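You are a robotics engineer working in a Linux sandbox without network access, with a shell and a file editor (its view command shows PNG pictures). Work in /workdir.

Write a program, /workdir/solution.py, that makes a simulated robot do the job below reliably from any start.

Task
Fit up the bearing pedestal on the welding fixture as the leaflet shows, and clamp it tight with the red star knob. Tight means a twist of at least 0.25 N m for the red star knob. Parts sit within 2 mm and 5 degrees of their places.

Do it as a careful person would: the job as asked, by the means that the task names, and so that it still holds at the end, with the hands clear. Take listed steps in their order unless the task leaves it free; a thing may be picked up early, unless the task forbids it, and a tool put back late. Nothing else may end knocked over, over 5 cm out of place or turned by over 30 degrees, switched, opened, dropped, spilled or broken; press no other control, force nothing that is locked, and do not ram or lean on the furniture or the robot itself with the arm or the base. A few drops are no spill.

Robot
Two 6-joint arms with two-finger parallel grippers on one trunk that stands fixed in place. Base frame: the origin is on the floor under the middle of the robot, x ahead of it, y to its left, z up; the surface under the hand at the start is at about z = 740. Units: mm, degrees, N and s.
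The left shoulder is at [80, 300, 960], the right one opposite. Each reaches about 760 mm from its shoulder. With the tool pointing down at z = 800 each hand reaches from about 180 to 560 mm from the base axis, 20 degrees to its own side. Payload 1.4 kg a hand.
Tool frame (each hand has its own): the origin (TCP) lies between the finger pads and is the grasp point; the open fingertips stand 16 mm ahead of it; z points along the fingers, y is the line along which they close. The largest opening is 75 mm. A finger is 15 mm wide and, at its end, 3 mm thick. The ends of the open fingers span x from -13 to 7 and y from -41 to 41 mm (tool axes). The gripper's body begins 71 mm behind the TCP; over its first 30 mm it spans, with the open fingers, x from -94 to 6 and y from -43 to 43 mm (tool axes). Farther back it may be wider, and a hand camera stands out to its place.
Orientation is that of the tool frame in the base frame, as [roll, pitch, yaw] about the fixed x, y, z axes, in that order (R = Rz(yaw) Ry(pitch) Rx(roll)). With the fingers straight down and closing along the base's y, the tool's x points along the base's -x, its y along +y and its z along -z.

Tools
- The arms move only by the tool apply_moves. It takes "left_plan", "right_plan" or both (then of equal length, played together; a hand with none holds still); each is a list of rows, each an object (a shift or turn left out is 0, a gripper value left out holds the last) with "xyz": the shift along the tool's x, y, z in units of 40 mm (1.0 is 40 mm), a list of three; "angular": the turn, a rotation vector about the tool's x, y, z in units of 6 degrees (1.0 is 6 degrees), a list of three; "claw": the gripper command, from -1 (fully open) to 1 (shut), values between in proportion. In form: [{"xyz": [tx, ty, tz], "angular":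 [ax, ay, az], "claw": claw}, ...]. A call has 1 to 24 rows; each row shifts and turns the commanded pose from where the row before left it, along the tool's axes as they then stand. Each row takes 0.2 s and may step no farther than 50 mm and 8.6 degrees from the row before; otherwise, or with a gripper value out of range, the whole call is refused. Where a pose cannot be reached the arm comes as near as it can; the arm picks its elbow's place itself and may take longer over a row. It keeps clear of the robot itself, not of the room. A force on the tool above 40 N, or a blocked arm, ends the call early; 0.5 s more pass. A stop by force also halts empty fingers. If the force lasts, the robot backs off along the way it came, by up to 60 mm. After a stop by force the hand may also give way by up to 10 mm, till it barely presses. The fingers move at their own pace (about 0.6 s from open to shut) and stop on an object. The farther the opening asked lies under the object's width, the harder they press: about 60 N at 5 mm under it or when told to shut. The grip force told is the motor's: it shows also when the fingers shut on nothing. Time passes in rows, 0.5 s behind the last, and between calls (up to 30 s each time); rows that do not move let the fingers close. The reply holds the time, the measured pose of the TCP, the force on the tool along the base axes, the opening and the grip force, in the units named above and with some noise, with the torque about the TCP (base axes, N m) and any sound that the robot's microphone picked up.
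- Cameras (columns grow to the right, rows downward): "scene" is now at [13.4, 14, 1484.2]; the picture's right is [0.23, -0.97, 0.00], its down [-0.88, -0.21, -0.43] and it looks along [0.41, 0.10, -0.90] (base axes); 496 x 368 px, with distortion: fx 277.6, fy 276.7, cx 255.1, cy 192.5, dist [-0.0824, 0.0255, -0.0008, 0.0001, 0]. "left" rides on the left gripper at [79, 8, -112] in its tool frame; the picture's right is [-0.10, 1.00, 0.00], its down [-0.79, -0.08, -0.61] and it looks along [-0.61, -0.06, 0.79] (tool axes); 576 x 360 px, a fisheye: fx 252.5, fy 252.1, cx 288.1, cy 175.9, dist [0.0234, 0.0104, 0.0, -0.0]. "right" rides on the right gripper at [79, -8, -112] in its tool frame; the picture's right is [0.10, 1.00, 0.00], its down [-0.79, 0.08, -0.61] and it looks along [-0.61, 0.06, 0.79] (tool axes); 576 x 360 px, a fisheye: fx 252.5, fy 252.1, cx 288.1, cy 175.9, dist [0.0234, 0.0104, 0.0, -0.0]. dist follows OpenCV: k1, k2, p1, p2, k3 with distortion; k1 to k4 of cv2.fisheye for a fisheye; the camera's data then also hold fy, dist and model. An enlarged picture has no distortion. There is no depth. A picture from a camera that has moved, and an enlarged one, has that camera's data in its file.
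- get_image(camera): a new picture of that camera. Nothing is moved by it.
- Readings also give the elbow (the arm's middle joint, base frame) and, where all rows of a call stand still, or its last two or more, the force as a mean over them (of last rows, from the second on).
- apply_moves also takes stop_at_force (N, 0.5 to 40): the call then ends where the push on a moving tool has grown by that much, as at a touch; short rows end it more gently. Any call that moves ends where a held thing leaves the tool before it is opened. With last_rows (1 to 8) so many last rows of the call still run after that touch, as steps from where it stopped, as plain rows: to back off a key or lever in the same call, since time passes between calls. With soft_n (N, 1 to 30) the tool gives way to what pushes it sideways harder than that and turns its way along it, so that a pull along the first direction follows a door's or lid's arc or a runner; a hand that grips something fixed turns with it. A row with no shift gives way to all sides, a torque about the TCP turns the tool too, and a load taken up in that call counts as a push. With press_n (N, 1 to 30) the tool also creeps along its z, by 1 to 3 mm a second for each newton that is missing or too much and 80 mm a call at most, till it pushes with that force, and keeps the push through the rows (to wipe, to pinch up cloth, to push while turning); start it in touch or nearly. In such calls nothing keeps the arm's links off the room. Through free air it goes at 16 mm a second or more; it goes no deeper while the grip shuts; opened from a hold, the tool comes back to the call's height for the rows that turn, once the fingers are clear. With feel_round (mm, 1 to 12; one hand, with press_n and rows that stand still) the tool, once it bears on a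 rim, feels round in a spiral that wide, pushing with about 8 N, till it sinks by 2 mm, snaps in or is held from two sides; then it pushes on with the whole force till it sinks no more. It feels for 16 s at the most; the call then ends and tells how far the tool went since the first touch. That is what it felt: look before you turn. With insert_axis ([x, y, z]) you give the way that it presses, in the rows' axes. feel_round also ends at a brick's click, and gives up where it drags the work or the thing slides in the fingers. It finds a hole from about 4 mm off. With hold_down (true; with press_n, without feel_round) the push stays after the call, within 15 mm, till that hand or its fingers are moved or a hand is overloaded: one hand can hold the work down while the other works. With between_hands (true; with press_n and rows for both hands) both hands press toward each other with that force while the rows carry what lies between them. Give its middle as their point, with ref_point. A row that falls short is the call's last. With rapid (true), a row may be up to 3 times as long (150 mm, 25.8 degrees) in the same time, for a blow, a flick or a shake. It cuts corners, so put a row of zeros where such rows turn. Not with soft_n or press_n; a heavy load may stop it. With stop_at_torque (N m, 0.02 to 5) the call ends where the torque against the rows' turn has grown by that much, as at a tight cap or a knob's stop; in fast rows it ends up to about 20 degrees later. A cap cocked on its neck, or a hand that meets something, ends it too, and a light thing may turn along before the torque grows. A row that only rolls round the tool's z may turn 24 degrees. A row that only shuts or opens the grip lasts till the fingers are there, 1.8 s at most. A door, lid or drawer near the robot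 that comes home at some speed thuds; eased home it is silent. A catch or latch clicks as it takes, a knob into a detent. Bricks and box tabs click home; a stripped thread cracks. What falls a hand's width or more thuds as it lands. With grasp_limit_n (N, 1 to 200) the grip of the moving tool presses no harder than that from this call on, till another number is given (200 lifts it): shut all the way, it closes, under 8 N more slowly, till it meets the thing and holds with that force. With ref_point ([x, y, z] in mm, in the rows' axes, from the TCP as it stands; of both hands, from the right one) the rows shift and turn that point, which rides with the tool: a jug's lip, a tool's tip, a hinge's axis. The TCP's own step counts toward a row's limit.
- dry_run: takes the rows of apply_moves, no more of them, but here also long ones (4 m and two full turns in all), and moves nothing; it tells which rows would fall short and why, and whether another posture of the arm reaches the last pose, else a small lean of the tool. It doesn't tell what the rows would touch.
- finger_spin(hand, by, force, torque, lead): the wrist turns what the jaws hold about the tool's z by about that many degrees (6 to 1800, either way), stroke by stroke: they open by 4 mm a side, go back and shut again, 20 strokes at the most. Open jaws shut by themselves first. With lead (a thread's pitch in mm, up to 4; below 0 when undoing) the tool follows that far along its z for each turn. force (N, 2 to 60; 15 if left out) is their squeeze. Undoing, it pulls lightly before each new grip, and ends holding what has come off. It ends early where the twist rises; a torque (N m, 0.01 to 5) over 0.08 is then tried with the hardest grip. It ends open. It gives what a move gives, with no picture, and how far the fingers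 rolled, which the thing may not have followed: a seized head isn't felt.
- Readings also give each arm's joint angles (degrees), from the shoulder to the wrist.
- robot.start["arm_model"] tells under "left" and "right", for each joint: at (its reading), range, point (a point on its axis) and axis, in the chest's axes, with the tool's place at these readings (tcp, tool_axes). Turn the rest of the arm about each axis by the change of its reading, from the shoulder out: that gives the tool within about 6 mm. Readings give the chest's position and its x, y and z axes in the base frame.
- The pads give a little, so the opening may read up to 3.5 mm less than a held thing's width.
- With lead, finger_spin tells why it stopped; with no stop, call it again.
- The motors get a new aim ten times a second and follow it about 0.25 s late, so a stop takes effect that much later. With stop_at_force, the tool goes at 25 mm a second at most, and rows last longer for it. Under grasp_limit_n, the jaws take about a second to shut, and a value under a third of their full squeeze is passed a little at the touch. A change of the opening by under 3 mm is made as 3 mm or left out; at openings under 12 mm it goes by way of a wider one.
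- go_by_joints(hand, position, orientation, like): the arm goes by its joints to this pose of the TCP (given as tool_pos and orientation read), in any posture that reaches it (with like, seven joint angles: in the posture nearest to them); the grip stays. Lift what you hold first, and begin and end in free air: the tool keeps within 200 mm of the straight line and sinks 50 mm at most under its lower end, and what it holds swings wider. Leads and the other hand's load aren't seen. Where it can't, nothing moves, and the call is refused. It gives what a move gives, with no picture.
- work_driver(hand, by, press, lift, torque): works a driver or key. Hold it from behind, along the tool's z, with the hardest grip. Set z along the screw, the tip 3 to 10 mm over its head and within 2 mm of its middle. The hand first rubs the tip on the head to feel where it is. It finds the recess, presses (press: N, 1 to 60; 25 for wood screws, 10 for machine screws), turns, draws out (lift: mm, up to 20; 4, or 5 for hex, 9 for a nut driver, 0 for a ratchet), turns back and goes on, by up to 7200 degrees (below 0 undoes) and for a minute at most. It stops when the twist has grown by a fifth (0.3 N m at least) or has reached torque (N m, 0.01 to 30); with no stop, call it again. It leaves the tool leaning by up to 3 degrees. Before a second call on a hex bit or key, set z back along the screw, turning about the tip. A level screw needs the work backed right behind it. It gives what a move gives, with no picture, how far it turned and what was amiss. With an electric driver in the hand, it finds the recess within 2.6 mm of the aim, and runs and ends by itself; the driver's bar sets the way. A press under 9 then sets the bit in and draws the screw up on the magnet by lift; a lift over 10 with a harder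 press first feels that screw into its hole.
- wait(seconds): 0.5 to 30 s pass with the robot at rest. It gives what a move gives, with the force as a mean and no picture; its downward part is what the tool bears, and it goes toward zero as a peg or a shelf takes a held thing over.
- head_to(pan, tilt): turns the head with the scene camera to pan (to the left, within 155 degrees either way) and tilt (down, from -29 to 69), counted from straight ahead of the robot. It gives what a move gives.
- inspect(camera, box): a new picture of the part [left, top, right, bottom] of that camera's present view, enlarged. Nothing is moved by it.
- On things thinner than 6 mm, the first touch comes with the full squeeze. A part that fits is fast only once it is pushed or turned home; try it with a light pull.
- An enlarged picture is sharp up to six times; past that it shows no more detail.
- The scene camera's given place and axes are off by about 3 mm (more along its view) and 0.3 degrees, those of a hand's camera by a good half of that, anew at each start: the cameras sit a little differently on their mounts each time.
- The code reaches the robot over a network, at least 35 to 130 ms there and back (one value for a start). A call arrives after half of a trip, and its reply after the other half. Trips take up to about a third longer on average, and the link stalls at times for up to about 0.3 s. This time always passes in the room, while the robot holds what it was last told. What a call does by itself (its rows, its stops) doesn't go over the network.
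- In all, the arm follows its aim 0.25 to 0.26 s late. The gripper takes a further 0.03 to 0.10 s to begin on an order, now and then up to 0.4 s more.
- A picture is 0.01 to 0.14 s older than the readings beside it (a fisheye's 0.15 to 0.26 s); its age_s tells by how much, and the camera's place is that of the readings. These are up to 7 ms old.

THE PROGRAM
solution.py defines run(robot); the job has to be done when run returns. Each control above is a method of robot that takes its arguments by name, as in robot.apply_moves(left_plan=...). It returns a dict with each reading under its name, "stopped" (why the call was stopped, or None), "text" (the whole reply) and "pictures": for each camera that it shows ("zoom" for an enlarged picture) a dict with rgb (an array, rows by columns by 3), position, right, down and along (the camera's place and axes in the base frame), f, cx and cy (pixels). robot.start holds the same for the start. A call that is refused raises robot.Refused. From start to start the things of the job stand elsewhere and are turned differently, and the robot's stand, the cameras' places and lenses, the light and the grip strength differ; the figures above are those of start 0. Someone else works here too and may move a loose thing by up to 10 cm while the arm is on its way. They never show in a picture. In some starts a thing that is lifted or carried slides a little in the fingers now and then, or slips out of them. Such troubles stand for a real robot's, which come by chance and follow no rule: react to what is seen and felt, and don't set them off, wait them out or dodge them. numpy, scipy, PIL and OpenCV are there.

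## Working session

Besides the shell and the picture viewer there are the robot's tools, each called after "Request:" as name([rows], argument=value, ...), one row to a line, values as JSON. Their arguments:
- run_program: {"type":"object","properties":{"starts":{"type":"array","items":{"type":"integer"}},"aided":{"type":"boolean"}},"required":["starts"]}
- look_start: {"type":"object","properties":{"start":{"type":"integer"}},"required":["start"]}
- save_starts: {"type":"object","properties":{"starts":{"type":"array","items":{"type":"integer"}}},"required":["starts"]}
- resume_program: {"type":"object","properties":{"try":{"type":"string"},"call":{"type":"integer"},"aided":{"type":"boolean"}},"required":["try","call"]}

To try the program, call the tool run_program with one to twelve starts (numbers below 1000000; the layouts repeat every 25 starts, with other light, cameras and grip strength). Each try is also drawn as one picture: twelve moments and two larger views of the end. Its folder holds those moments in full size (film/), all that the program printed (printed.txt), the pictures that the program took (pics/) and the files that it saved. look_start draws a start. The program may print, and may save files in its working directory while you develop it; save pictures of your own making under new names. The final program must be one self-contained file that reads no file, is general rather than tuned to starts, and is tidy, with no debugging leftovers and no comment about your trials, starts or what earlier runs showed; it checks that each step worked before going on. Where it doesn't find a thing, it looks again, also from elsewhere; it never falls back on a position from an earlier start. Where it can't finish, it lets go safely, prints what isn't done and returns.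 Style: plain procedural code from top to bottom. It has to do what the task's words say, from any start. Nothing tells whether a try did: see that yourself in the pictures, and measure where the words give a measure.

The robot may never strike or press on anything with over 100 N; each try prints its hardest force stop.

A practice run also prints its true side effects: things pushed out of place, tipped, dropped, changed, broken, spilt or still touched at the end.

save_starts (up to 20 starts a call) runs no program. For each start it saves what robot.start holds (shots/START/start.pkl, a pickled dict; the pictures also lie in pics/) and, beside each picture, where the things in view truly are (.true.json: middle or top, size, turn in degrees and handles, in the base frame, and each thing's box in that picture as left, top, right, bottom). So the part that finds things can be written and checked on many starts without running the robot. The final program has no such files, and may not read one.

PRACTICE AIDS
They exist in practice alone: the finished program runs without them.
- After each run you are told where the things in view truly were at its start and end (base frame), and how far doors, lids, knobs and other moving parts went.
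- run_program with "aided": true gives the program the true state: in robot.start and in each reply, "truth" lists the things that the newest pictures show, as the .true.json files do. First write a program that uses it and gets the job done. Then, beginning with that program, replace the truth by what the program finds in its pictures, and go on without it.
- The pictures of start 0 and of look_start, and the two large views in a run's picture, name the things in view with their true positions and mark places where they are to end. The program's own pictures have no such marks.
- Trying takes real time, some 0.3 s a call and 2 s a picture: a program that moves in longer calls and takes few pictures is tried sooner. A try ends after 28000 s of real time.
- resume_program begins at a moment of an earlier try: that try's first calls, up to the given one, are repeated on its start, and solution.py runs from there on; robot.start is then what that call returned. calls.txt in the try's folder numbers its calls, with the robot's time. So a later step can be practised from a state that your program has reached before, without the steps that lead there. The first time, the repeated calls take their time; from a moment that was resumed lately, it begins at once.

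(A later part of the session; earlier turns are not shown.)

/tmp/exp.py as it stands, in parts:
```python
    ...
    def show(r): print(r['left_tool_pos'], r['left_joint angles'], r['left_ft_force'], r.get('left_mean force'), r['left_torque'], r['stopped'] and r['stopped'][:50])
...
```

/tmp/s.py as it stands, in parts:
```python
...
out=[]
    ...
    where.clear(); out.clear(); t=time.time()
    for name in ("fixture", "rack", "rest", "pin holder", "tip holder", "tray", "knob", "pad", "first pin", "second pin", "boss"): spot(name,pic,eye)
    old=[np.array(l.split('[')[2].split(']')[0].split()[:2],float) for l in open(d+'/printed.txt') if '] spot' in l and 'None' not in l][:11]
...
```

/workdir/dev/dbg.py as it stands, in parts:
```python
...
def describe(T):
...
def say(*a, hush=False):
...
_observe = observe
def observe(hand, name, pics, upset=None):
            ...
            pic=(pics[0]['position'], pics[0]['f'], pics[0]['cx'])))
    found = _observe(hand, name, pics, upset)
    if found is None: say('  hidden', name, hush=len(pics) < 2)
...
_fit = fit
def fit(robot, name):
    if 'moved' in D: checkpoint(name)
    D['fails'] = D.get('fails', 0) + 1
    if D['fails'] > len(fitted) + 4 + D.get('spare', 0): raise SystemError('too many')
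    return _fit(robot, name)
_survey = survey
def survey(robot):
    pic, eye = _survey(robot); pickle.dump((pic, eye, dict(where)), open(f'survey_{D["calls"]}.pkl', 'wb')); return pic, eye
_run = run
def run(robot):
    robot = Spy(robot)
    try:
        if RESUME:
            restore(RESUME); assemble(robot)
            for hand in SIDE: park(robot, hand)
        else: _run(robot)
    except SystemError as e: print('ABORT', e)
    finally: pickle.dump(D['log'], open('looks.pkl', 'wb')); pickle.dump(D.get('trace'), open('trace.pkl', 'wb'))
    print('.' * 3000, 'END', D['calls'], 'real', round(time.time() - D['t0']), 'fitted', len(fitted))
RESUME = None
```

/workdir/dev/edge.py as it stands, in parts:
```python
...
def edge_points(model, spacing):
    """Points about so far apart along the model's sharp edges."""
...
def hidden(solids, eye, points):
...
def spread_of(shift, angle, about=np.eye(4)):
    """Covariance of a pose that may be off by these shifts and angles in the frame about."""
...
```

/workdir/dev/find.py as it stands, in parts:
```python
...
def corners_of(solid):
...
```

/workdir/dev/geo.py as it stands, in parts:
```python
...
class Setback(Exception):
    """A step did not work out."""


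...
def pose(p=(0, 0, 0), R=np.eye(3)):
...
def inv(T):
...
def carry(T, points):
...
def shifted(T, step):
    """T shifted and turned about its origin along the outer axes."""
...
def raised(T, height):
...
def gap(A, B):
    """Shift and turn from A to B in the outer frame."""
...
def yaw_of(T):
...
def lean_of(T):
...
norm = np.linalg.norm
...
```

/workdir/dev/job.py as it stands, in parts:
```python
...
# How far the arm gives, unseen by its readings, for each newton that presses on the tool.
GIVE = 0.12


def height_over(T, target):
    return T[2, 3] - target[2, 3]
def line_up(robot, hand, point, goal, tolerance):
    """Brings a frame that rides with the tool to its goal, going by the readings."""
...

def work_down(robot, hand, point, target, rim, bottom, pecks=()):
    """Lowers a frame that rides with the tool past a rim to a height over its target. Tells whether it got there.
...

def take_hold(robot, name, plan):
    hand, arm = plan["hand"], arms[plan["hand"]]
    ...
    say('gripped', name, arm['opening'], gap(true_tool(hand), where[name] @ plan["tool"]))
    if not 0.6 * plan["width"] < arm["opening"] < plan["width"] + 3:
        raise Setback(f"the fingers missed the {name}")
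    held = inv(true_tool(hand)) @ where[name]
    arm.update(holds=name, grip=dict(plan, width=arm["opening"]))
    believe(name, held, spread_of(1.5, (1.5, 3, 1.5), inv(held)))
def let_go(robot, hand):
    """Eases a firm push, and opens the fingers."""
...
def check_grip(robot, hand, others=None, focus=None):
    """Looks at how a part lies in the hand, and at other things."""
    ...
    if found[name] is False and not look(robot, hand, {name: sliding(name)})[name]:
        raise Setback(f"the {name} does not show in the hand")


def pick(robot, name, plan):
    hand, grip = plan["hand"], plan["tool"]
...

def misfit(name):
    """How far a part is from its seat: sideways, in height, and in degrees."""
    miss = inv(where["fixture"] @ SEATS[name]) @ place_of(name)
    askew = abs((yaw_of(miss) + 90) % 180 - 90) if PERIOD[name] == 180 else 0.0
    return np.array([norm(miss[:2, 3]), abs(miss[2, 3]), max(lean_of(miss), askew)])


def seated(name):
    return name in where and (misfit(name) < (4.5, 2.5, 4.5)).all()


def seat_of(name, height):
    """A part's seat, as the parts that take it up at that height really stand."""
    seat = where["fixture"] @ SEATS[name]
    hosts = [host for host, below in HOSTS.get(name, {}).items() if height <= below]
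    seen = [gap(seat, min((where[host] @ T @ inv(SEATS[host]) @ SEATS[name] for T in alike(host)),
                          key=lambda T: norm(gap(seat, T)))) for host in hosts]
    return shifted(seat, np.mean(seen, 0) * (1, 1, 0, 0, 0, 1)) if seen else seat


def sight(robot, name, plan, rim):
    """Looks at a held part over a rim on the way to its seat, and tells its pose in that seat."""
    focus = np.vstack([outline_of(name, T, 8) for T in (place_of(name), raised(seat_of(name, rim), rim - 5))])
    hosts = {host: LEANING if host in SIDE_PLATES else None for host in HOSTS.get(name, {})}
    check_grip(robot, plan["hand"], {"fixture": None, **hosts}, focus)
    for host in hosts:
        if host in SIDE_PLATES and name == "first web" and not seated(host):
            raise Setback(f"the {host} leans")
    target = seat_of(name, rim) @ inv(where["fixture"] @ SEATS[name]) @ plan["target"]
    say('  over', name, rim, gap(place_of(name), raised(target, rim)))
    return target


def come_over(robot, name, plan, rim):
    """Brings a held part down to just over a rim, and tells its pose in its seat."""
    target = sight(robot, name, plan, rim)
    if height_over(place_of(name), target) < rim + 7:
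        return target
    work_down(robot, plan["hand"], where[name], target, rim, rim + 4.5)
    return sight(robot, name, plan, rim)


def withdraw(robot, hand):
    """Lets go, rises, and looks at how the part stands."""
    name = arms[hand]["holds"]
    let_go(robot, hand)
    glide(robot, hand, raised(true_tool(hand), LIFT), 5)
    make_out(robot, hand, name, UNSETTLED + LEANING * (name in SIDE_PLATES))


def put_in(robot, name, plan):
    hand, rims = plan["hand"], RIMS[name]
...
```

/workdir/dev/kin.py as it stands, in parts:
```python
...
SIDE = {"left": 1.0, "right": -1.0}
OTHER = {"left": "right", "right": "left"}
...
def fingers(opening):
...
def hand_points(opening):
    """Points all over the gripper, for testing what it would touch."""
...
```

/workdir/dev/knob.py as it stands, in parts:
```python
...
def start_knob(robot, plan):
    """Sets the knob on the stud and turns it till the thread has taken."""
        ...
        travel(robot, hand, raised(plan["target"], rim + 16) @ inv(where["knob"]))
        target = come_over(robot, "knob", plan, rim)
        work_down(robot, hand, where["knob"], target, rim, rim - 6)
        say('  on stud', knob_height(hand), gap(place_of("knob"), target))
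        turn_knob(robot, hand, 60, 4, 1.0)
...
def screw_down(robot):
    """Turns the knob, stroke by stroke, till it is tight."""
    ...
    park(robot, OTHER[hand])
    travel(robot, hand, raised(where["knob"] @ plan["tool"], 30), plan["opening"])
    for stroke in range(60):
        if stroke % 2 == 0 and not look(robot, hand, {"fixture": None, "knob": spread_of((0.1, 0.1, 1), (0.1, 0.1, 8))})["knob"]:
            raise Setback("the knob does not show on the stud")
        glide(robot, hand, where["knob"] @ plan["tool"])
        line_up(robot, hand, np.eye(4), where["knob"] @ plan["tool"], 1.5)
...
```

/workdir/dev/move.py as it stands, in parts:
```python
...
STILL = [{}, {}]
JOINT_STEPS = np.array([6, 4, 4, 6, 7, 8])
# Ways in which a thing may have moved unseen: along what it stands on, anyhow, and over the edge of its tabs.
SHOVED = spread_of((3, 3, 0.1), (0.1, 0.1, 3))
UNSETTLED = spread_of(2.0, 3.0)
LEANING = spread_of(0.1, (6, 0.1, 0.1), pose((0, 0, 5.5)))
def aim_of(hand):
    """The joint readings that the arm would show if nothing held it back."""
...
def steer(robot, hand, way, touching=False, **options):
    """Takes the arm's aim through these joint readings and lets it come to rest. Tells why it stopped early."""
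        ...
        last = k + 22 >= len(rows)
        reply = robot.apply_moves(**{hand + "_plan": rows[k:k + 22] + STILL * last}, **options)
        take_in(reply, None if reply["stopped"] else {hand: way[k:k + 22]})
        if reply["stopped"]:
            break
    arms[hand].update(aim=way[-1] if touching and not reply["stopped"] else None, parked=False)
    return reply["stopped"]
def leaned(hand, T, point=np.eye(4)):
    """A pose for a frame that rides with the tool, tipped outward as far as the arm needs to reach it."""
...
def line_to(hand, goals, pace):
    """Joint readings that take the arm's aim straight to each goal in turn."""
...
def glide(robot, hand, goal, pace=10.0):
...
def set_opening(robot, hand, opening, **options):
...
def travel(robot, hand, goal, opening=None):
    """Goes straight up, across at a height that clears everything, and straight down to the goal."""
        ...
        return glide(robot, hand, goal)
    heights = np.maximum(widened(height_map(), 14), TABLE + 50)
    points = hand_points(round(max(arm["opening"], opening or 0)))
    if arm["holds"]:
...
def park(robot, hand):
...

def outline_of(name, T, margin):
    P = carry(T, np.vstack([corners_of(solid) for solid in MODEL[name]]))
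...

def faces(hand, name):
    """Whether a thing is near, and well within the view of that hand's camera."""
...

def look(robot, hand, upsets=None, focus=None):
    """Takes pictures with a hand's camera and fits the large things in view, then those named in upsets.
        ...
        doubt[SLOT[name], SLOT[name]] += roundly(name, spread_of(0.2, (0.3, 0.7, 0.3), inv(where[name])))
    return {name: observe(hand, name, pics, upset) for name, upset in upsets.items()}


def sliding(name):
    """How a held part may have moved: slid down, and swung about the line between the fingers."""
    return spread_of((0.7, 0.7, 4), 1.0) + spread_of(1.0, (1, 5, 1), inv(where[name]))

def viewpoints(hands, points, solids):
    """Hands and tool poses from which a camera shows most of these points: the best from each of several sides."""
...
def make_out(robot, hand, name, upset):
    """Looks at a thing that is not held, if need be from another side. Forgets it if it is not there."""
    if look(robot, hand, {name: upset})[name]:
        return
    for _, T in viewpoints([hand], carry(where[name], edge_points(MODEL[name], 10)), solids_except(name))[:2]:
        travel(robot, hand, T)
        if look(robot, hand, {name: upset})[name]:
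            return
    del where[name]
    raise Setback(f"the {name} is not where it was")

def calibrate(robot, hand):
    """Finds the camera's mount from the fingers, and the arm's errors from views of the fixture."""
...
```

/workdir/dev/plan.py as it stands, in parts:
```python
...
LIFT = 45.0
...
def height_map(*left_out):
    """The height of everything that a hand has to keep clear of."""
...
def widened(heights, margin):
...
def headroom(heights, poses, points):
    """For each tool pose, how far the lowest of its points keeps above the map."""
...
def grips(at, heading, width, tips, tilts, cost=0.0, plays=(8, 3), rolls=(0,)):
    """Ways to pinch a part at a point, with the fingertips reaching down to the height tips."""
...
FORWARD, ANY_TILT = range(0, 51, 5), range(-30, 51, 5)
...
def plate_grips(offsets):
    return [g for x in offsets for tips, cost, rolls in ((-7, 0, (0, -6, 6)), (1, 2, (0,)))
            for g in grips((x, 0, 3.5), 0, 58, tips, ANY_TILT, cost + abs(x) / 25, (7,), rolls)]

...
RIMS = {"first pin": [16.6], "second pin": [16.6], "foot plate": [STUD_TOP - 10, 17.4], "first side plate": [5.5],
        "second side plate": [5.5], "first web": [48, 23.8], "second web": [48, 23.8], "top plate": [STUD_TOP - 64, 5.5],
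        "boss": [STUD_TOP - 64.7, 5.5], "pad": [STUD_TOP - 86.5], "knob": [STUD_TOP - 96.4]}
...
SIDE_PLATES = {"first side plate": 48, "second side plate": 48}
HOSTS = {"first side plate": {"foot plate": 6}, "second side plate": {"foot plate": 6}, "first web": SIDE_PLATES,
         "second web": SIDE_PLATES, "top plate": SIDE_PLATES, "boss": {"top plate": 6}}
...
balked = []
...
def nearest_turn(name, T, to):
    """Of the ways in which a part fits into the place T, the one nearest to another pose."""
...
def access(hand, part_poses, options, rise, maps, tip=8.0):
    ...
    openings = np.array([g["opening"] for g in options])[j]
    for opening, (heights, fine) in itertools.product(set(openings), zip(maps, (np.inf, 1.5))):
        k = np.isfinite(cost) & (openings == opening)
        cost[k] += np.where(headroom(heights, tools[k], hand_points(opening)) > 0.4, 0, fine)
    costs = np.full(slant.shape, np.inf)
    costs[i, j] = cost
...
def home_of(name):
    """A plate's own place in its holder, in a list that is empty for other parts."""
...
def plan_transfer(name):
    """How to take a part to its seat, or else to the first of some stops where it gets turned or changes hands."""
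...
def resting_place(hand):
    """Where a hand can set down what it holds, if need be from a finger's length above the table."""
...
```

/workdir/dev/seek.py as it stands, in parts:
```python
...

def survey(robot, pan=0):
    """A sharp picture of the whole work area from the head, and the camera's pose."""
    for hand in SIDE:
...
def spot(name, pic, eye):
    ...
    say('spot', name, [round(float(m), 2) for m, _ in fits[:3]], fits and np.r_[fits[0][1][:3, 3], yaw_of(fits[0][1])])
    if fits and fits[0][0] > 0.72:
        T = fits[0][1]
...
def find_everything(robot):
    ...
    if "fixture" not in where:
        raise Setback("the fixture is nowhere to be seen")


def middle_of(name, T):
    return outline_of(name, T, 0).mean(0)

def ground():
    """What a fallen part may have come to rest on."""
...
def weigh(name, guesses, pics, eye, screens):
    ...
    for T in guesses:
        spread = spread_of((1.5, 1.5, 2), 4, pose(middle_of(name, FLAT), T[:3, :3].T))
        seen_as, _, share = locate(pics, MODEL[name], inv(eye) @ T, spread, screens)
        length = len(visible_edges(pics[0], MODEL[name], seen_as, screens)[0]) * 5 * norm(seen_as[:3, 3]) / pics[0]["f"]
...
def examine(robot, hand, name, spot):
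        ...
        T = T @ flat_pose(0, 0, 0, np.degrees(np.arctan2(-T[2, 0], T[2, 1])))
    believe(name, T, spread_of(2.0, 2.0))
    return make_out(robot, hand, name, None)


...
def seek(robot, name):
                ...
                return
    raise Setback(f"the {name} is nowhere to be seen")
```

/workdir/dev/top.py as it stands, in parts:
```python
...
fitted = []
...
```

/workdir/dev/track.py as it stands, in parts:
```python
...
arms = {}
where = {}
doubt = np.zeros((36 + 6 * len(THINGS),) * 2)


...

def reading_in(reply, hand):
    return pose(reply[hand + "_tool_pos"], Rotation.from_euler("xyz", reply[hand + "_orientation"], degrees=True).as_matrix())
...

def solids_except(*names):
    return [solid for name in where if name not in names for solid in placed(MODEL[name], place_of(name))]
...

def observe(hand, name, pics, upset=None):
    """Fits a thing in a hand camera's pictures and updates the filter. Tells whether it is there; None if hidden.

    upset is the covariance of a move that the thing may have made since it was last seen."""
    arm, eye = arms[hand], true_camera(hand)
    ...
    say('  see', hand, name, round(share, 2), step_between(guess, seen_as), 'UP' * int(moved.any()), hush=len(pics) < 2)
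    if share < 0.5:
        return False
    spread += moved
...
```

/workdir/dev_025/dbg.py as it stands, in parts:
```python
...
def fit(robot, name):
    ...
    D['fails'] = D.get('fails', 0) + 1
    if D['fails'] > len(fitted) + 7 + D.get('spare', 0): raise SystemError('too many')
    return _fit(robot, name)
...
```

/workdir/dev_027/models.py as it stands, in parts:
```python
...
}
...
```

```bash
cd /workdir/dev && python3 - <<'P'
p='plan.py';s=open(p).read()
s=s.replace('''        k = np.isfinite(cost) & (openings == opening)
        cost[k] += np.where(headroom(heights, tools[k], hand_points(opening)) > 0.4, 0, fine)
''','''        k = np.isfinite(cost) & (openings == opening)
        cost[k] += np.where(headroom(heights, tools[k], hand_points(opening) * np.float32([girth, 1, 1])) > 0.4, 0, fine)
''')
s=s.replace('''    for opening, (heights, fine) in itertools.product(set(openings), zip(maps, (np.inf, 1.5))):''','''    for opening, (heights, girth, fine) in itertools.product(set(openings), zip(maps, (1.0, 1.1), (np.inf, 1.5))):''')
s=s.replace('''grips((x, 0, 3.5), 0, 58, tips, ANY_TILT, cost''','''grips((x, 0, 3.5), 0, 58, tips, range(-30, 56, 5), cost''')
open(p,'w').write(s)

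p='track.py';s=open(p).read()
s=s.replace('''where = {}
''','''where = {}
last_seen = {}
''')
s=s.replace('''def reading_in(''','''def forget(name):
    """Notes that a part is no longer where it was thought to be."""
    last_seen[name] = middle_of(name, place_of(name))
    del where[name]
    for arm in arms.values():
        if arm["holds"] == name:
            arm["holds"] = None


def reading_in(''')
s=s.replace('''def solids_except(''','''def outline_of(name, T, margin=0.0):
    P = carry(T, np.vstack([corners_of(solid) for solid in MODEL[name]]))
    return np.vstack([P + d for d in margin * np.vstack([np.eye(3), -np.eye(3)])])


def middle_of(name, T):
    P = outline_of(name, FLAT)
    return carry(T, (P.min(0) + P.max(0)) / 2)


def solids_except(''')
s=s.replace('''def observe(hand, name, pics, upset=None):
    """Fits a thing in a hand camera's pictures and updates the filter. Tells whether it is there; None if hidden.

    upset is the covariance of a move that the thing may have made since it was last seen."""''','''def observe(hand, name, pics, upset=None, least=0.5):
    """Fits a thing in a hand camera's pictures and updates the filter. Tells whether it is there; None if hidden.

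    upset is the covariance of a move that it may have made unseen, and least the share of its edges that must show."""''')
s=s.replace("    if share < 0.5:\n","    if share < least:\n")
open(p,'w').write(s)

p='dbg.py';s=open(p).read()
s=s.replace("def observe(hand, name, pics, upset=None):","def observe(hand, name, pics, upset=None, least=0.5):").replace("_observe(hand, name, pics, upset)","_observe(hand, name, pics, upset, least)")
s=s.replace('''def survey(robot):
    pic, eye = _survey(robot);''','''def survey(robot, pan=0):
    pic, eye = _survey(robot, pan);''')
open(p,'w').write(s)

p='seek.py';s=open(p).read()
a=s.index('def middle_of');b=s.index('def ground')
s=s[:a]+s[b:]
s=s.replace('''        spread = spread_of((1.5, 1.5, 2), 4, pose(middle_of(name, FLAT), T[:3, :3].T))
''','''        spread = spread_of((1.5, 1.5, 2), 4, level_axes(name, T))
''')
s=s.replace('''    believe(name, T, spread_of(2.0, 2.0))
    return make_out(robot, hand, name, None)
''','''    believe(name, T, spread_of(2.0, 2.0, level_axes(name, T)))
    look(robot, hand, {name: None})
    return True
''')
s=s.replace("fits[0][0] > 0.72","fits[0][0] > 0.7")
open(p,'w').write(s)

p='move.py';s=open(p).read()
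a=s.index('def outline_of');b=s.index('def faces')
s=s[:a]+s[b:]
s=s.replace('''# Ways in which a thing may have moved unseen: along what it stands on, anyhow, and over the edge of its tabs.
SHOVED = spread_of((3, 3, 0.1), (0.1, 0.1, 3))
''','''# Ways in which a part may have moved unseen: anyhow, and over the edge of its tabs.
''')
s=s.replace('''def sliding(name):''','''def level_axes(name, T):
    """The frame, within a thing in the pose T, that lies at its middle and is level."""
    return pose(middle_of(name, FLAT), T[:3, :3].T)


def shoved(name):
    """How a thing may have moved along what it lies on."""
    return spread_of((3, 3, 0.1), (0.1, 0.1, 3), level_axes(name, where[name]))


def sliding(name):''')
s=s.replace('''    return spread_of((0.7, 0.7, 4), 1.0) + spread_of(1.0, (1, 5, 1), inv(where[name]))''','''    return spread_of((0.7, 0.7, 4), 1.0, level_axes(name, place_of(name))) + spread_of(1.0, (1, 5, 1), inv(where[name]))''')
s=s.replace('''def look(robot, hand, upsets=None, focus=None):''','''def look(robot, hand, upsets=None, focus=None, least=0.5):''')
s=s.replace("observe(hand, name, pics, upset) for name, upset in upsets.items()","observe(hand, name, pics, upset, least) for name, upset in upsets.items()")
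s=s.replace('''    if look(robot, hand, {name: upset})[name]:
        return
    for _, T in viewpoints([hand], carry(where[name], edge_points(MODEL[name], 10)), solids_except(name))[:2]:
        travel(robot, hand, T)
        if look(robot, hand, {name: upset})[name]:
            return
    del where[name]
''','''    if look(robot, hand, {name: upset}, least=0.56)[name]:
        return
    for _, T in viewpoints([hand], carry(where[name], edge_points(MODEL[name], 10)), solids_except(name))[:2]:
        travel(robot, hand, T)
        if look(robot, hand, {name: upset}, least=0.56)[name]:
            return
    forget(name)
''')
s=s.replace('''    heights = np.maximum(widened(height_map(), 14), TABLE + 50)
''','''    heights = np.maximum(widened(height_map(), 14), TABLE + (50 if len(where) == len(THINGS) else 80))
''')
open(p,'w').write(s)

p='job.py';s=open(p).read()
a=s.index('def work_down');b=s.index('def take_hold')
s=s[:a]+'''def aside(target, attempt):
    """The place to aim at in each further attempt, on a spiral round the target."""
    return pose(0.5 * np.sqrt(attempt) * np.array([np.cos(2.4 * attempt), np.sin(2.4 * attempt), 0])) @ target


def work_down(robot, hand, point, target, rim, bottom, attempt=0):
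    """Lowers a frame that rides with the tool past a rim to a height over its target. Tells whether it got there.

    It keeps to its line by the readings and stops at a light push, which may be a little firmer in each attempt."""
    lead = gap(true_tool(hand) @ point, true_tool(hand, aim_of(hand)) @ point)
    height, idle = height_over(true_tool(hand) @ point, target), 0
    for _ in range(40):
        level = max(height - (6 if height > rim - 3 or idle else 10), bottom - 0.5 - 2 * idle)
        goal = shifted(leaned(hand, raised(target, level), point), lead) @ inv(point)
        if steer(robot, hand, line_to(hand, [goal], 2.5), touching=True):
            raise Setback(f"the {hand} hand was stopped on its way down")
        now, push = true_tool(hand) @ point, arms[hand]["force"][2]
        before, height = height, height_over(now, target) + GIVE * max(push, 0)
        idle = idle + 1 if height > before - 1.5 else 0
        caught = push > min(5 + attempt, 12) or idle > 2
        miss = gap(now, leaned(hand, raised(target, height_over(now, target)), point))
        say('    down', round(height, 1), 'done' if height < bottom + (2.5 if caught or idle else 1.2) else f'stuck {int(caught)}', 'miss', miss[[0, 1, 5]], 'lead', lead[:3], 'F', arms[hand]['force'])
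        if height < bottom + (2.5 if caught or idle else 1.2):
            return True
        if caught:
            break
        lead = (lead + np.r_[0.8 * miss[:2], 0.8 * (level - height), 0.5 * miss[3:]]).clip(-7, 7)
    return False


def try_down(robot, hand, point, target, rim, bottom, attempt):
    """Lines up just over a rim and works down past it. Where it catches, it eases off again."""
    target, height = aside(target, attempt), height_over(true_tool(hand) @ point, target)
    line_up(robot, hand, point, raised(target, rim + 4 if height > rim - 2 else max(height, 3)), 0.7)
    if work_down(robot, hand, point, target, rim, bottom, attempt):
        return True
    glide(robot, hand, raised(true_tool(hand), 6), 4)
    return False


'''+s[b:]
s=s.replace('''    if not 0.6 * plan["width"] < arm["opening"] < plan["width"] + 3:''','''    if not max(plan["width"] - 7, EMPTY) < arm["opening"] < plan["width"] + 3:''')
s=s.replace('''GIVE = 0.12
''','''GIVE = 0.12
# The opening under which the fingers hold nothing.
EMPTY = 2.0
''')
s=s.replace("    arm.update(holds=name, grip=dict(plan, width=arm[\"opening\"]))","    arm.update(holds=name, grip=plan)")
a=s.index('def pick(');b=s.index('def seat_of')
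s=s[:a]+'''def misfit(name):
    """How far a part is from its seat: sideways, in height, and in degrees."""
    miss = inv(where["fixture"] @ SEATS[name]) @ place_of(name)
    askew = abs((yaw_of(miss) + 90) % 180 - 90) if PERIOD[name] == 180 else 0.0
    return np.array([norm(miss[:2, 3]), abs(miss[2, 3]), max(lean_of(miss), askew)])


def seated(name):
    """Whether a part is in its place; for the knob, whether it is on the stud."""
    return name in where and (misfit(name) < (4.5, RIMS[name][0] if name == "knob" else 2.5, 4.5)).all()


def nearly_in(name):
    return (misfit(name) < (12, RIMS[name][0] + 10, 25)).all()


def pick(robot, name, plan):
    hand, grip = plan["hand"], plan["tool"]
    tips = carry(where[name] @ grip, edge_points(fingers(plan["opening"]), 5))[:, 2].min()
    top = outline_of(name, where[name])[:, 2].max() - tips
    park(robot, OTHER[hand])
    travel(robot, hand, raised(where[name] @ grip, max(LIFT, top + 14)), plan["opening"])
    make_out(robot, hand, name, shoved(name))
    travel(robot, hand, raised(where[name] @ grip, top + 14))
    for attempt in range(8):
        if look(robot, hand, {name: shoved(name)})[name] is False:
            raise Setback(f"the {name} has moved")
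        if attempt == 0:
            work_down(robot, hand, np.eye(4), where[name] @ grip, top, top + 4)
        if try_down(robot, hand, np.eye(4), where[name] @ grip, top, 0, attempt):
            break
    else:
        balked.append(where[name] @ grip)
        raise Setback(f"the fingers did not get round the {name}")
    line_up(robot, hand, np.eye(4), where[name] @ grip, 2.0)
    take_hold(robot, name, plan)
    glide(robot, hand, raised(true_tool(hand), 7 if nearly_in(name) else LIFT), 6)
    check_grip(robot, hand)


'''+s[b:]
a=s.index('def seat_of')
s=s[:a]+'''def seat_of(name, height):
    """A held part's seat, as the parts that take it up at that height really stand."""
    seat = where["fixture"] @ SEATS[name]
    hosts = [host for host, below in HOSTS.get(name, {}).items() if height <= below]
    seen = [gap(seat, nearest_turn(host, where[host], where["fixture"] @ SEATS[host]) @ inv(SEATS[host]) @ SEATS[name])
            for host in hosts]
    return nearest_turn(name, shifted(seat, np.mean(seen, 0) * (1, 1, 0, 0, 0, 1)) if seen else seat, place_of(name))


def sight(robot, hand, rim):
    """Looks at a held part over a rim on the way to its seat, and tells its pose in that seat."""
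    name = arms[hand]["holds"]
    focus = np.vstack([outline_of(name, T, 8) for T in (place_of(name), raised(seat_of(name, rim), rim - 5))])
    hosts = {host: LEANING if host in SIDE_PLATES else None for host in HOSTS.get(name, {})}
    found = check_grip(robot, hand, {"fixture": None, **hosts}, focus)
    for host in hosts if name == "first web" and misfit(name)[1] > RIMS[name][0] else ():
        if found[host] is False:
            forget(host)
        if not seated(host):
            raise Setback(f"the {host} no longer stands right")
    say('  over', name, rim, gap(place_of(name), raised(seat_of(name, rim), rim)))
    return seat_of(name, rim)


def withdraw(robot, hand):
    """Lets go, rises, and looks at how the part stands."""
    name = arms[hand]["holds"]
    let_go(robot, hand)
    glide(robot, hand, raised(true_tool(hand), LIFT), 5)
    make_out(robot, hand, name, UNSETTLED + LEANING * (name in SIDE_PLATES))


def put_in(robot, name, plan):
    """Lowers a held part into its seat, rim by rim, sighting it anew before each attempt."""
    hand, rims = plan["hand"], RIMS[name]
    if not nearly_in(name):
        travel(robot, hand, raised(plan["target"], rims[0] + 16) @ inv(where[name]))
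    attempts = [0] * len(rims)
    for _ in range(24):
        k = sum(rim > misfit(name)[1] + 2 for rim in rims[:-1])
        target = sight(robot, hand, rims[k])
        if seated(name):
            return withdraw(robot, hand)
        if height_over(place_of(name), target) > rims[k] + 9:
            if not work_down(robot, hand, where[name], target, rims[k], rims[k] + 4.5):
                try_down(robot, hand, where[name], target, rims[k] + 20, rims[k] + 4.5, 1)
        else:
            try_down(robot, hand, where[name], target, rims[k], 0 if rims[k] == rims[-1] else rims[k + 1] + 4.5, attempts[k])
            attempts[k] += 1
    balked.append(target @ inv(where[name]))
    raise Setback(f"the {name} would not go in")


def put_down(robot, hand, target):
    """Sets a held part on the table, on the rest, or into its slot in the rack."""
    name = arms[hand]["holds"]
    slot = 14.0 if name in HOMES["rack"] and lean_of(target) < 10 else 0.0
    travel(robot, hand, raised(target, slot + 18) @ inv(where[name]))
    check_grip(robot, hand)
    work_down(robot, hand, where[name], target, slot, slot + 5)
    for attempt in range(12):
        check_grip(robot, hand)
        if slot == 0:
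            line_up(robot, hand, where[name], raised(target, 4), 2.0)
            work_down(robot, hand, where[name], target, 0, -4)
        if slot == 0 or try_down(robot, hand, where[name], nearest_turn(name, home_of(name)[0], target), slot, 0, attempt):
            return withdraw(robot, hand)
    raise Setback(f"the {name} would not go into the rack")
'''
s=s.replace('''        raise Setback(f"the {name} does not show in the hand")
''','''        raise Setback(f"the {name} does not show in the hand")
    return found
''')
open(p,'w').write(s)

p='knob.py';s=open(p).read()
s=s.replace('''        target = come_over(robot, "knob", plan, rim)
        work_down(robot, hand, where["knob"], target, rim, rim - 6)
''','''        target = sight(robot, hand, rim)
        work_down(robot, hand, where["knob"], target, rim, rim + 4.5)
        target = sight(robot, hand, rim)
        line_up(robot, hand, where["knob"], raised(target, rim + 4), 0.7)
        work_down(robot, hand, where["knob"], target, rim, rim - 6)
''')
s=s.replace('''            raise Setback("the knob does not show on the stud")''','''            raise Setback("the knob does not show on the stud")''')
open(p,'w').write(s)
P
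grep -n "ring\|def spot" seek.py | head; grep -c "" job.py
```

```text
25:def spot(name, pic, eye):
100:def spots_to_search(robot, name):
120:        ring = np.vstack([circle(radius, *spot[:2], 12) for radius in (20, 60)])
121:        ring = np.column_stack([ring, height_at(ground(), ring) + 8])
122:        for hand, T in viewpoints(list(SIDE), ring, solids_except())[:sides]:
202
```

```bash
cd /workdir/dev && grep -h "on stud\|pull" ../runs/02[57]*/printed.txt | cut -c1-90 | head -12; python3 - <<'P'
p='job.py';s=open(p).read()
s=s.replace('''    """Lines up just over a rim and works down past it. Where it catches, it eases off again."""
    target, height = aside(target, attempt), height_over(true_tool(hand) @ point, target)
    line_up(robot, hand, point, raised(target, rim + 4 if height > rim - 2 else max(height, 3)), 0.7)
''','''    """Lines up, clear of a rim that is near, and works down. Where it catches, it eases off again."""
    target, height = aside(target, attempt), height_over(true_tool(hand) @ point, target)
    level = rim + 4 if rim - 2 < height < rim + 9 else max(height, 3)
    line_up(robot, hand, point, raised(target, level), 0.7 if bottom < rim else 3.0)
''')
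a=s.index('        if height_over(place_of(name), target) > rims[k] + 9:');b=s.index('    balked.append(target @ inv')
s=s[:a]+'''        near = height_over(place_of(name), target) < rims[k] + 9
        bottom = [*np.add(rims, 4.5), 0][k + near]
        got_there = try_down(robot, hand, where[name], target, rims[k], bottom, attempts[k])
        attempts[k] += near or not got_there
'''+s[b:]
s=s.replace('''RIMS[name][0] if name == "knob" else 2.5''','''RIMS[name][0] + 2 if name == "knob" else 2.5''')
a=s.index('def put_down')
s=s[:a]+'''def put_down(robot, hand, target):
    """Sets a held part on the table, on the rest, or into its slot in the rack."""
    name = arms[hand]["holds"]
    slot = 14.0 if name in HOMES["rack"] and lean_of(target) < 10 else 0.0
    travel(robot, hand, raised(target, slot + 25) @ inv(where[name]))
    look(robot, hand, {name: sliding(name)})
    if slot == 0:
        work_down(robot, hand, where[name], target, 0, -4)
        return withdraw(robot, hand)
    work_down(robot, hand, where[name], target, slot, slot + 5)
    for attempt in range(10):
        look(robot, hand, {name: sliding(name)})
        if try_down(robot, hand, where[name], nearest_turn(name, home_of(name)[0], target), slot, 0, attempt):
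            return withdraw(robot, hand)
    balked.append(target @ inv(where[name]))
    raise Setback(f"the {name} would not go into the rack")
'''
open(p,'w').write(s)

p='geo.py';s=open(p).read()
s=s.replace('''    """A step did not work out."""
''','''    """A step did not work out, and can be tried again."""


class Impasse(Exception):
    """The job cannot go on."""
''')
open(p,'w').write(s)

p='seek.py';s=open(p).read()
s=s.replace('def spot(name','def note(name').replace('                spot(name, pic','                note(name, pic')
s=s.replace('raise Setback("the fixture is','raise Impasse("the fixture is').replace('raise Setback(f"the {name} is nowhere','raise Impasse(f"the {name} is nowhere')
open(p,'w').write(s)

p='move.py';s=open(p).read()
s=s.replace('''        reply = robot.apply_moves(**{hand + "_plan": rows[k:k + 22] + STILL * last}, **options)
''','''        try:
            reply = robot.apply_moves(**{hand + "_plan": rows[k:k + 22] + STILL * last}, **options)
        except robot.Refused as refusal:
            raise Setback(f"a move of the {hand} arm was refused") from refusal
''')
open(p,'w').write(s)

p='knob.py';s=open(p).read()
s=s.replace('''    travel(robot, hand, raised(where["knob"] @ plan["tool"], 30), plan["opening"])
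    for stroke in range(60):
        if stroke % 2 == 0 and not look''','''    travel(robot, hand, raised(where["knob"] @ plan["tool"], 30), plan["opening"])
    make_out(robot, hand, "knob", UNSETTLED)
    travel(robot, hand, raised(where["knob"] @ plan["tool"], 20))
    for stroke in range(60):
        if stroke % 2 == 0 and not look''')
open(p,'w').write(s)

p='top.py';s=open(p).read()
a=s.index('def fit(')
s=s[:a]+'''def fit(robot, name):
    """Takes a part to its place, or a step nearer to it. Tells whether it is in its place."""
    if name == "tightening":
        screw_down(robot)
        say('SEATED?', name, misfit("knob"))
        return True
    for missing in [part for part in SEATS if part not in where]:
        seek(robot, missing)
    if seated(name):
        return True
    plan = plan_transfer(name)
    if not np.isfinite(plan["cost"]):
        forget(name)
        raise Setback(f"the {name} cannot be reached")
    say('PLAN', name, plan['hand'], describe(where[name] @ plan['tool']), describe(plan['target'] @ plan['tool']), round(plan['cost'], 1), plan['width'], plan['opening'], plan['direct'], where[name][:3, 3], round(lean_of(where[name])), round(lean_of(plan['target'])))
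    pick(robot, name, plan)
    if not plan["direct"]:
        put_down(robot, plan["hand"], plan["target"])
    elif name == "knob":
        start_knob(robot, plan)
        withdraw(robot, plan["hand"])
    else:
        put_in(robot, name, plan)
    say('SEATED?', name, misfit(name), (inv(where["fixture"] @ SEATS[name]) @ where[name])[:3, 3])
    return seated(name)


def note_slips(robot):
    """Forgets a part that has left the fingers, and grows less sure of what it may have fallen on."""
    take_in(robot.wait(seconds=2))
    for name in [arm["holds"] for arm in arms.values() if arm["holds"] and arm["opening"] < EMPTY]:
        print(f"The {name} has slipped out of the fingers.")
        forget(name)
        for other in where:
            if other not in ("fixture", *fitted) and norm(where[other][:2, 3] - last_seen[name][:2]) < 160:
                doubt[SLOT[other], SLOT[other]] += roundly(other, shoved(other))


def free_hands(robot):
    """After a setback: sets down what is still held, and lifts the hands clear."""
    for _ in range(5):
        try:
            note_slips(robot)
            for hand, arm in arms.items():
                if seated(arm["holds"]):
                    withdraw(robot, hand)
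                elif arm["holds"]:
                    put_down(robot, hand, resting_place(hand))
                elif not arm["parked"]:
                    set_opening(robot, hand, min(arm["opening"] + 4, 75))
                    glide(robot, hand, raised(true_tool(hand), LIFT), 6)
            return
        except Setback as setback:
            print(f"Trying again: {setback}.")
    raise Impasse("the hands cannot be freed")


def assemble(robot):
    rounds = dict.fromkeys(STEPS, 0)
    while True:
        unsteady = ["knob"] if "first web" in fitted else SIDE_PLATES
        fitted[:] = [name for name in fitted if name not in unsteady or seated(name)]
        name = next((name for name in STEPS if name not in fitted), None)
        if name is None:
            return
        rounds[name] += 1
        if rounds[name] > 12:
            raise Impasse(f"nothing has worked for the {name}")
        try:
            if fit(robot, name):
                fitted.append(name)
        except Setback as setback:
            print(f"Trying again: {setback}.")
            free_hands(robot)


def stand_down(robot):
    """Lowers what is still held onto whatever is under it, lets go, and takes both hands out of the way."""
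    for hand, arm in arms.items():
        try:
            if arm["holds"]:
                work_down(robot, hand, np.eye(4), raised(true_tool(hand), -300), 0, 0)
                let_go(robot, hand)
            park(robot, hand)
        except Setback as setback:
            print(f"Left standing: {setback}.")


def run(robot):
    begin_tracking(robot.start)
    try:
        find_everything(robot)
        for hand in SIDE:
            calibrate(robot, hand)
            park(robot, hand)
        if "first pin" in where and "second pin" in where:
            share_out_pins()
        assemble(robot)
    except (Setback, Impasse, robot.Refused) as trouble:
        print(f"Giving up: {trouble}.")
    stand_down(robot)
    left = [name for name in STEPS if name not in fitted]
    print(f"Not done: {', '.join(left)}." if left else "The pedestal is fitted up and clamped.")
'''
open(p,'w').write(s)
p='dbg.py';s=open(p).read()
s=s.replace("for hand in SIDE: park(robot, hand)","stand_down(robot)").replace("len(fitted) + 4 +","len(fitted) + 7 +")
open(p,'w').write(s)
P
sed -i 's/spot(name,pic,eye)/note(name,pic,eye)/' /tmp/s.py; cd /workdir; ./build.sh && python3 dev/names.py; ./build.sh dev; sed -i 's/FOUND/FOUND|EXAMINE/' dev/ev.sh
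```

```text
[505]   on stud 8.06391419984002 [-0.58 -0.73 -6.88 -0.18  0.27  0.31]
[507]   pull 8.0 7.4 [-8.22 -4.6   0.15]
[508]   pull 8.0 7.2 [-9.07 -5.4  -3.62]
[509]   pull 8.0 7.5 [-10.42  -5.35  -8.34]
[510]   pull 8.0 8.0 [-10.52  -5.71 -12.28]
[727]   on stud 7.939462773669327 [-0.91 -1.22 -6.86 -0.47  0.34  0.18]
[729]   pull 7.6 7.4 [-9.38 -5.9   1.75]
[730]   pull 7.6 8.4 [-4.64 -3.21  0.32]
[731]   pull 7.6 7.9 [-6.55 -4.72 -4.34]
[732]   pull 7.6 8.7 [-7.89 -5.89 -8.28]
[733]   pull 7.6 9.2 [ -7.67  -6.16 -11.82]
[537]   on stud 9.335625434453178 [-0.62 -1.4  -8.66 -0.52  0.13 -0.19]
undefined []
unused ['run']
```

Request:
run_program(starts=[13,15,14,21])

```text
start 13: the program ran to its end; ended at 733 s after 375 calls; force stops 0; side effects: none; picture: runs/031_start13/film.png
truly, at the start (base frame, mm): locating pin middle [559.0, -21.0, 762.0], turned -107.0 degrees; locating pin middle [620.0, 1.0, 762.0], turned 68.0 degrees; foot plate middle [353.0, 323.0, 763.0], turned -83.0 degrees; top plate middle [448.0, 334.0, 763.0], turned -83.0 degrees; side plate middle [498.0, -249.0, 774.0], turned -96.0 degrees; cross web middle [407.0, -239.0, 769.0], turned -96.0 degrees; side plate middle [544.0, -255.0, 774.0], turned -96.0 degrees; cross web middle [453.0, -244.0, 769.0], turned -96.0 degrees; turned boss middle [342.0, 44.0, 751.0], turned 152.0 degrees; copper clamp pad middle [261.0, -93.0, 745.0], turned 39.0 degrees; red star knob middle [592.0, 294.0, 753.0], turned 45.0 degrees; plate rest middle [401.0, 329.0, 750.0], turned -83.0 degrees; plate holder middle [476.0, -247.0, 749.0], turned -96.0 degrees; pin holder middle [315.0, -205.0, 751.0], turned -90.0 degrees; new tip middle [380.0, 490.0, 767.0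], turned -90.0 degrees; tip holder middle [380.0, 490.0, 747.0], turned -90.0 degrees
truly, at the end (base frame, mm): locating pin middle [470.0, -10.0, 781.0], turned -105.0 degrees; locating pin middle [470.0, 90.0, 781.0], turned 49.0 degrees; foot plate middle [470.0, 40.0, 789.0], turned 90.0 degrees; top plate middle [448.0, 334.0, 763.0], turned -83.0 degrees; side plate middle [498.0, -249.0, 774.0], turned -96.0 degrees; cross web middle [407.0, -239.0, 769.0], turned -96.0 degrees; side plate middle [581.0, 14.0, 743.0], turned -89.0 degrees; cross web middle [453.0, -244.0, 769.0], turned -96.0 degrees; turned boss middle [342.0, 44.0, 751.0], turned 152.0 degrees; copper clamp pad middle [261.0, -93.0, 745.0], turned 39.0 degrees; red star knob middle [592.0, 294.0, 753.0], turned 45.0 degrees; pedestal leaflet middle [756.0, 64.0, 873.0], turned -89.0 degrees; plate holder middle [476.0, -247.0, 749.0], turned -96.0 degrees; gas nozzle middle [380.0, 640.0, 856.0], turned -90.0 degrees; pin holder middle [315.0, -205.0, 751.0], turned -90.0 degrees; new tip middle [380.0, 490.0, 767.0], turned -90.0 degrees
.........................................................................................................................................................................................................................................................................................................................................................................................................................................................................................................................................................................................................................................................................................................................................................................................................................................................................................................................................................................................................................................................................................................................................................................................................................................................................................................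................................................................................................................................................................................................................................................................................................................................................................................................................................................................................................................................................................................................................................................................................................................................................................................................................................................................................................................................................................................................................................................................................................................................................................................................................................................................ END 375 real 718 fitted 3

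start 15: the program ran to its end; ended at 1259 s after 738 calls; force stops 0; side effects: none; picture: runs/031_start15/film.png
truly, at the start (base frame, mm): locating pin middle [378.0, -405.0, 762.0], turned -174.0 degrees; locating pin middle [606.0, -383.0, 762.0], turned 132.0 degrees; foot plate middle [470.0, 257.0, 763.0], turned -122.0 degrees; top plate middle [551.0, 206.0, 763.0], turned -122.0 degrees; side plate middle [521.0, -285.0, 774.0], turned -87.0 degrees; cross web middle [429.0, -290.0, 769.0], turned -87.0 degrees; side plate middle [567.0, -283.0, 774.0], turned -87.0 degrees; cross web middle [475.0, -288.0, 769.0], turned -87.0 degrees; turned boss middle [374.0, 17.0, 751.0], turned -150.0 degrees; copper clamp pad middle [337.0, -68.0, 745.0], turned 79.0 degrees; red star knob middle [301.0, 134.0, 753.0], turned -24.0 degrees; pin holder middle [365.0, -305.0, 751.0], turned -90.0 degrees; new tip middle [430.0, 390.0, 767.0], turned -90.0 degrees; tip holder middle [430.0, 390.0, 747.0], turned -90.0 degrees; plate holder middle [498.0, -287.0, 749.0], turned -87.0 degrees; plate rest middle [511.0, 231.0, 750.0], turned -122.0 degrees
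truly, at the end (base frame, mm): locating pin middle [520.0, -10.0, 781.0], turned 109.0 degrees; foot plate middle [520.0, -59.0, 789.0], turned 90.0 degrees; top plate middle [520.0, -59.0, 843.0], turned 89.0 degrees; side plate middle [502.0, -59.0, 816.0], turned -91.0 degrees; cross web middle [520.0, -86.0, 816.0], turned -1.0 degrees; side plate middle [538.0, -60.0, 816.0], turned -91.0 degrees; cross web middle [521.0, -33.0, 816.0], turned -1.0 degrees; turned boss middle [520.0, -59.0, 851.0], turned -171.0 degrees; copper clamp pad middle [520.0, -60.0, 867.0], turned 9.0 degrees; red star knob middle [520.0, -60.0, 885.0], turned -102.0 degrees; rusty flat bar middle [115.0, -792.0, 826.0], turned -88.0 degrees; rusty flat bar middle [43.0, -791.0, 826.0], turned -86.0 degrees; rusty flat bar middle [187.0, -789.0, 826.0], turned -88.0 degrees; rusty flat bar middle [257.0, -791.0, 826.0], turned -93.0 degrees; gas nozzle middle [430.0, 540.0, 856.0], turned -90.0 degrees; dull steel handle middle [177.0, -1052.0, 870.0], turned -73.0 degrees
............................................................................................................................................................................................................................................................................................................................................................................................................................................................................................................................................................................................................................................................................................................................................................................................................................................................................................................................................................................................................................................................................................................................................................................................................................................................................................................................................................................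........................................................................................................................................................................................................................................................................................................................................................................................................................................................................................................................................................................................................................................................................................................................................................................................................................................................................................................................................................................................................................................................................................................................................................................................... END 738 real 1185 fitted 12

start 14: the program ran to its end; ended at 1443 s after 829 calls; force stops 0; side effects: none; picture: runs/031_start14/film.png
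truly, at the start (base frame, mm): locating pin middle [277.0, -107.0, 762.0], turned 134.0 degrees; locating pin middle [379.0, -358.0, 762.0], turned -107.0 degrees; foot plate middle [406.0, 223.0, 763.0], turned -54.0 degrees; top plate middle [484.0, 279.0, 763.0], turned -54.0 degrees; side plate middle [542.0, -228.0, 774.0], turned -83.0 degrees; cross web middle [450.0, -239.0, 769.0], turned -83.0 degrees; side plate middle [587.0, -222.0, 774.0], turned -83.0 degrees; cross web middle [496.0, -233.0, 769.0], turned -83.0 degrees; turned boss middle [595.0, 250.0, 751.0], turned -53.0 degrees; copper clamp pad middle [293.0, 267.0, 745.0], turned -9.0 degrees; red star knob middle [356.0, -33.0, 753.0], turned 44.0 degrees; plate rest middle [445.0, 251.0, 750.0], turned -54.0 degrees; pin holder middle [315.0, -255.0, 751.0], turned -90.0 degrees; new tip middle [380.0, 440.0, 767.0], turned -90.0 degrees; plate holder middle [519.0, -230.0, 749.0], turned -83.0 degrees; tip holder middle [380.0, 440.0, 747.0], turned -90.0 degrees
truly, at the end (base frame, mm): locating pin middle [470.0, 40.0, 781.0], turned 29.0 degrees; foot plate middle [470.0, -10.0, 789.0], turned -90.0 degrees; top plate middle [470.0, -10.0, 843.0], turned -89.0 degrees; side plate middle [452.0, -10.0, 816.0], turned -90.0 degrees; cross web middle [471.0, -37.0, 816.0], turned 0.0 degrees; side plate middle [488.0, -10.0, 816.0], turned -90.0 degrees; cross web middle [471.0, 17.0, 816.0], turned 0.0 degrees; turned boss middle [470.0, -10.0, 851.0], turned -83.0 degrees; copper clamp pad middle [471.0, -10.0, 867.0], turned -118.0 degrees; red star knob middle [470.0, -10.0, 885.0], turned 89.0 degrees; rusty flat bar middle [65.0, -742.0, 826.0], turned -88.0 degrees; rusty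 flat bar middle [137.0, -739.0, 826.0], turned -88.0 degrees; rusty flat bar middle [-7.0, -741.0, 826.0], turned -86.0 degrees; rusty flat bar middle [207.0, -741.0, 826.0], turned -93.0 degrees; gas nozzle middle [380.0, 590.0, 856.0], turned -90.0 degrees; dull steel handle middle [127.0, -1002.0, 870.0], turned -73.0 degrees
....................................................................................................................................................................................................................................................................................................................................................................................................................................................................................................................................................................................................................................................................................................................................................................................................................................................................................................................................................................................................................................................................................................................................................................................................................................................................................................................................................................................................................................................................................................................................................................................................................................................................................................................................................................................................................................................................................................................................................................................................................................................................................................................................................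................................................................................................................................................................................................................................................................................................................................................................................................................... END 829 real 1355 fitted 12

start 21: the program ran to its end; ended at 1603 s after 916 calls; force stops 0; side effects: none; picture: runs/031_start21/film.png
truly, at the start (base frame, mm): locating pin middle [364.0, -192.0, 753.0], turned 13.0 degrees; locating pin middle [295.0, -381.0, 762.0], turned 165.0 degrees; foot plate middle [542.0, 110.0, 763.0], turned -89.0 degrees; top plate middle [638.0, 112.0, 763.0], turned -89.0 degrees; side plate middle [567.0, -374.0, 774.0], turned -78.0 degrees; cross web middle [477.0, -394.0, 769.0], turned -78.0 degrees; side plate middle [612.0, -364.0, 774.0], turned -78.0 degrees; cross web middle [522.0, -384.0, 769.0], turned -78.0 degrees; turned boss middle [462.0, 251.0, 751.0], turned -1.0 degrees; copper clamp pad middle [384.0, -72.0, 745.0], turned 132.0 degrees; red star knob middle [378.0, 201.0, 753.0], turned -141.0 degrees; new tip middle [430.0, 340.0, 767.0], turned -90.0 degrees; tip holder middle [430.0, 340.0, 747.0], turned -90.0 degrees; burnt tip middle [430.0, 490.0, 869.0], turned -90.0 degrees; gas nozzle middle [430.0, 490.0, 856.0], turned -90.0 degrees; scrap tray middle [590.0, 350.0, 754.0], turned -90.0 degrees
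truly, at the end (base frame, mm): locating pin middle [520.0, -60.0, 781.0], turned -165.0 degrees; foot plate middle [520.0, -109.0, 789.0], turned -90.0 degrees; top plate middle [520.0, -110.0, 843.0], turned -90.0 degrees; side plate middle [501.0, -109.0, 816.0], turned -90.0 degrees; cross web middle [520.0, -137.0, 816.0], turned 0.0 degrees; side plate middle [537.0, -109.0, 816.0], turned -90.0 degrees; cross web middle [519.0, -83.0, 816.0], turned 0.0 degrees; turned boss middle [520.0, -110.0, 851.0], turned -91.0 degrees; copper clamp pad middle [519.0, -110.0, 867.0], turned 62.0 degrees; red star knob middle [520.0, -110.0, 885.0], turned -172.0 degrees; rusty flat bar middle [115.0, -842.0, 826.0], turned -88.0 degrees; rusty flat bar middle [43.0, -841.0, 826.0], turned -86.0 degrees; rusty flat bar middle [187.0, -839.0, 826.0], turned -88.0 degrees; rusty flat bar middle [257.0, -841.0, 826.0], turned -93.0 degrees; gas nozzle middle [430.0, 490.0, 856.0], turned -90.0 degrees
...........................................................................................................................................................................................................................................................................................................................................................................................................................................................................................................................................................................................................................................................................................................................................................................................................................................................................................................................................................................................................................................................................................................................................................................................................................................................................................................................................................................................................................................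............................................................................................................................................................................................................................................................................................................................................................................................................................................................................................................................................................................................................................................................................................................................................................................................................................................................................................................................................................................................................................................................................................................................ END 916 real 1471 fitted 12
```

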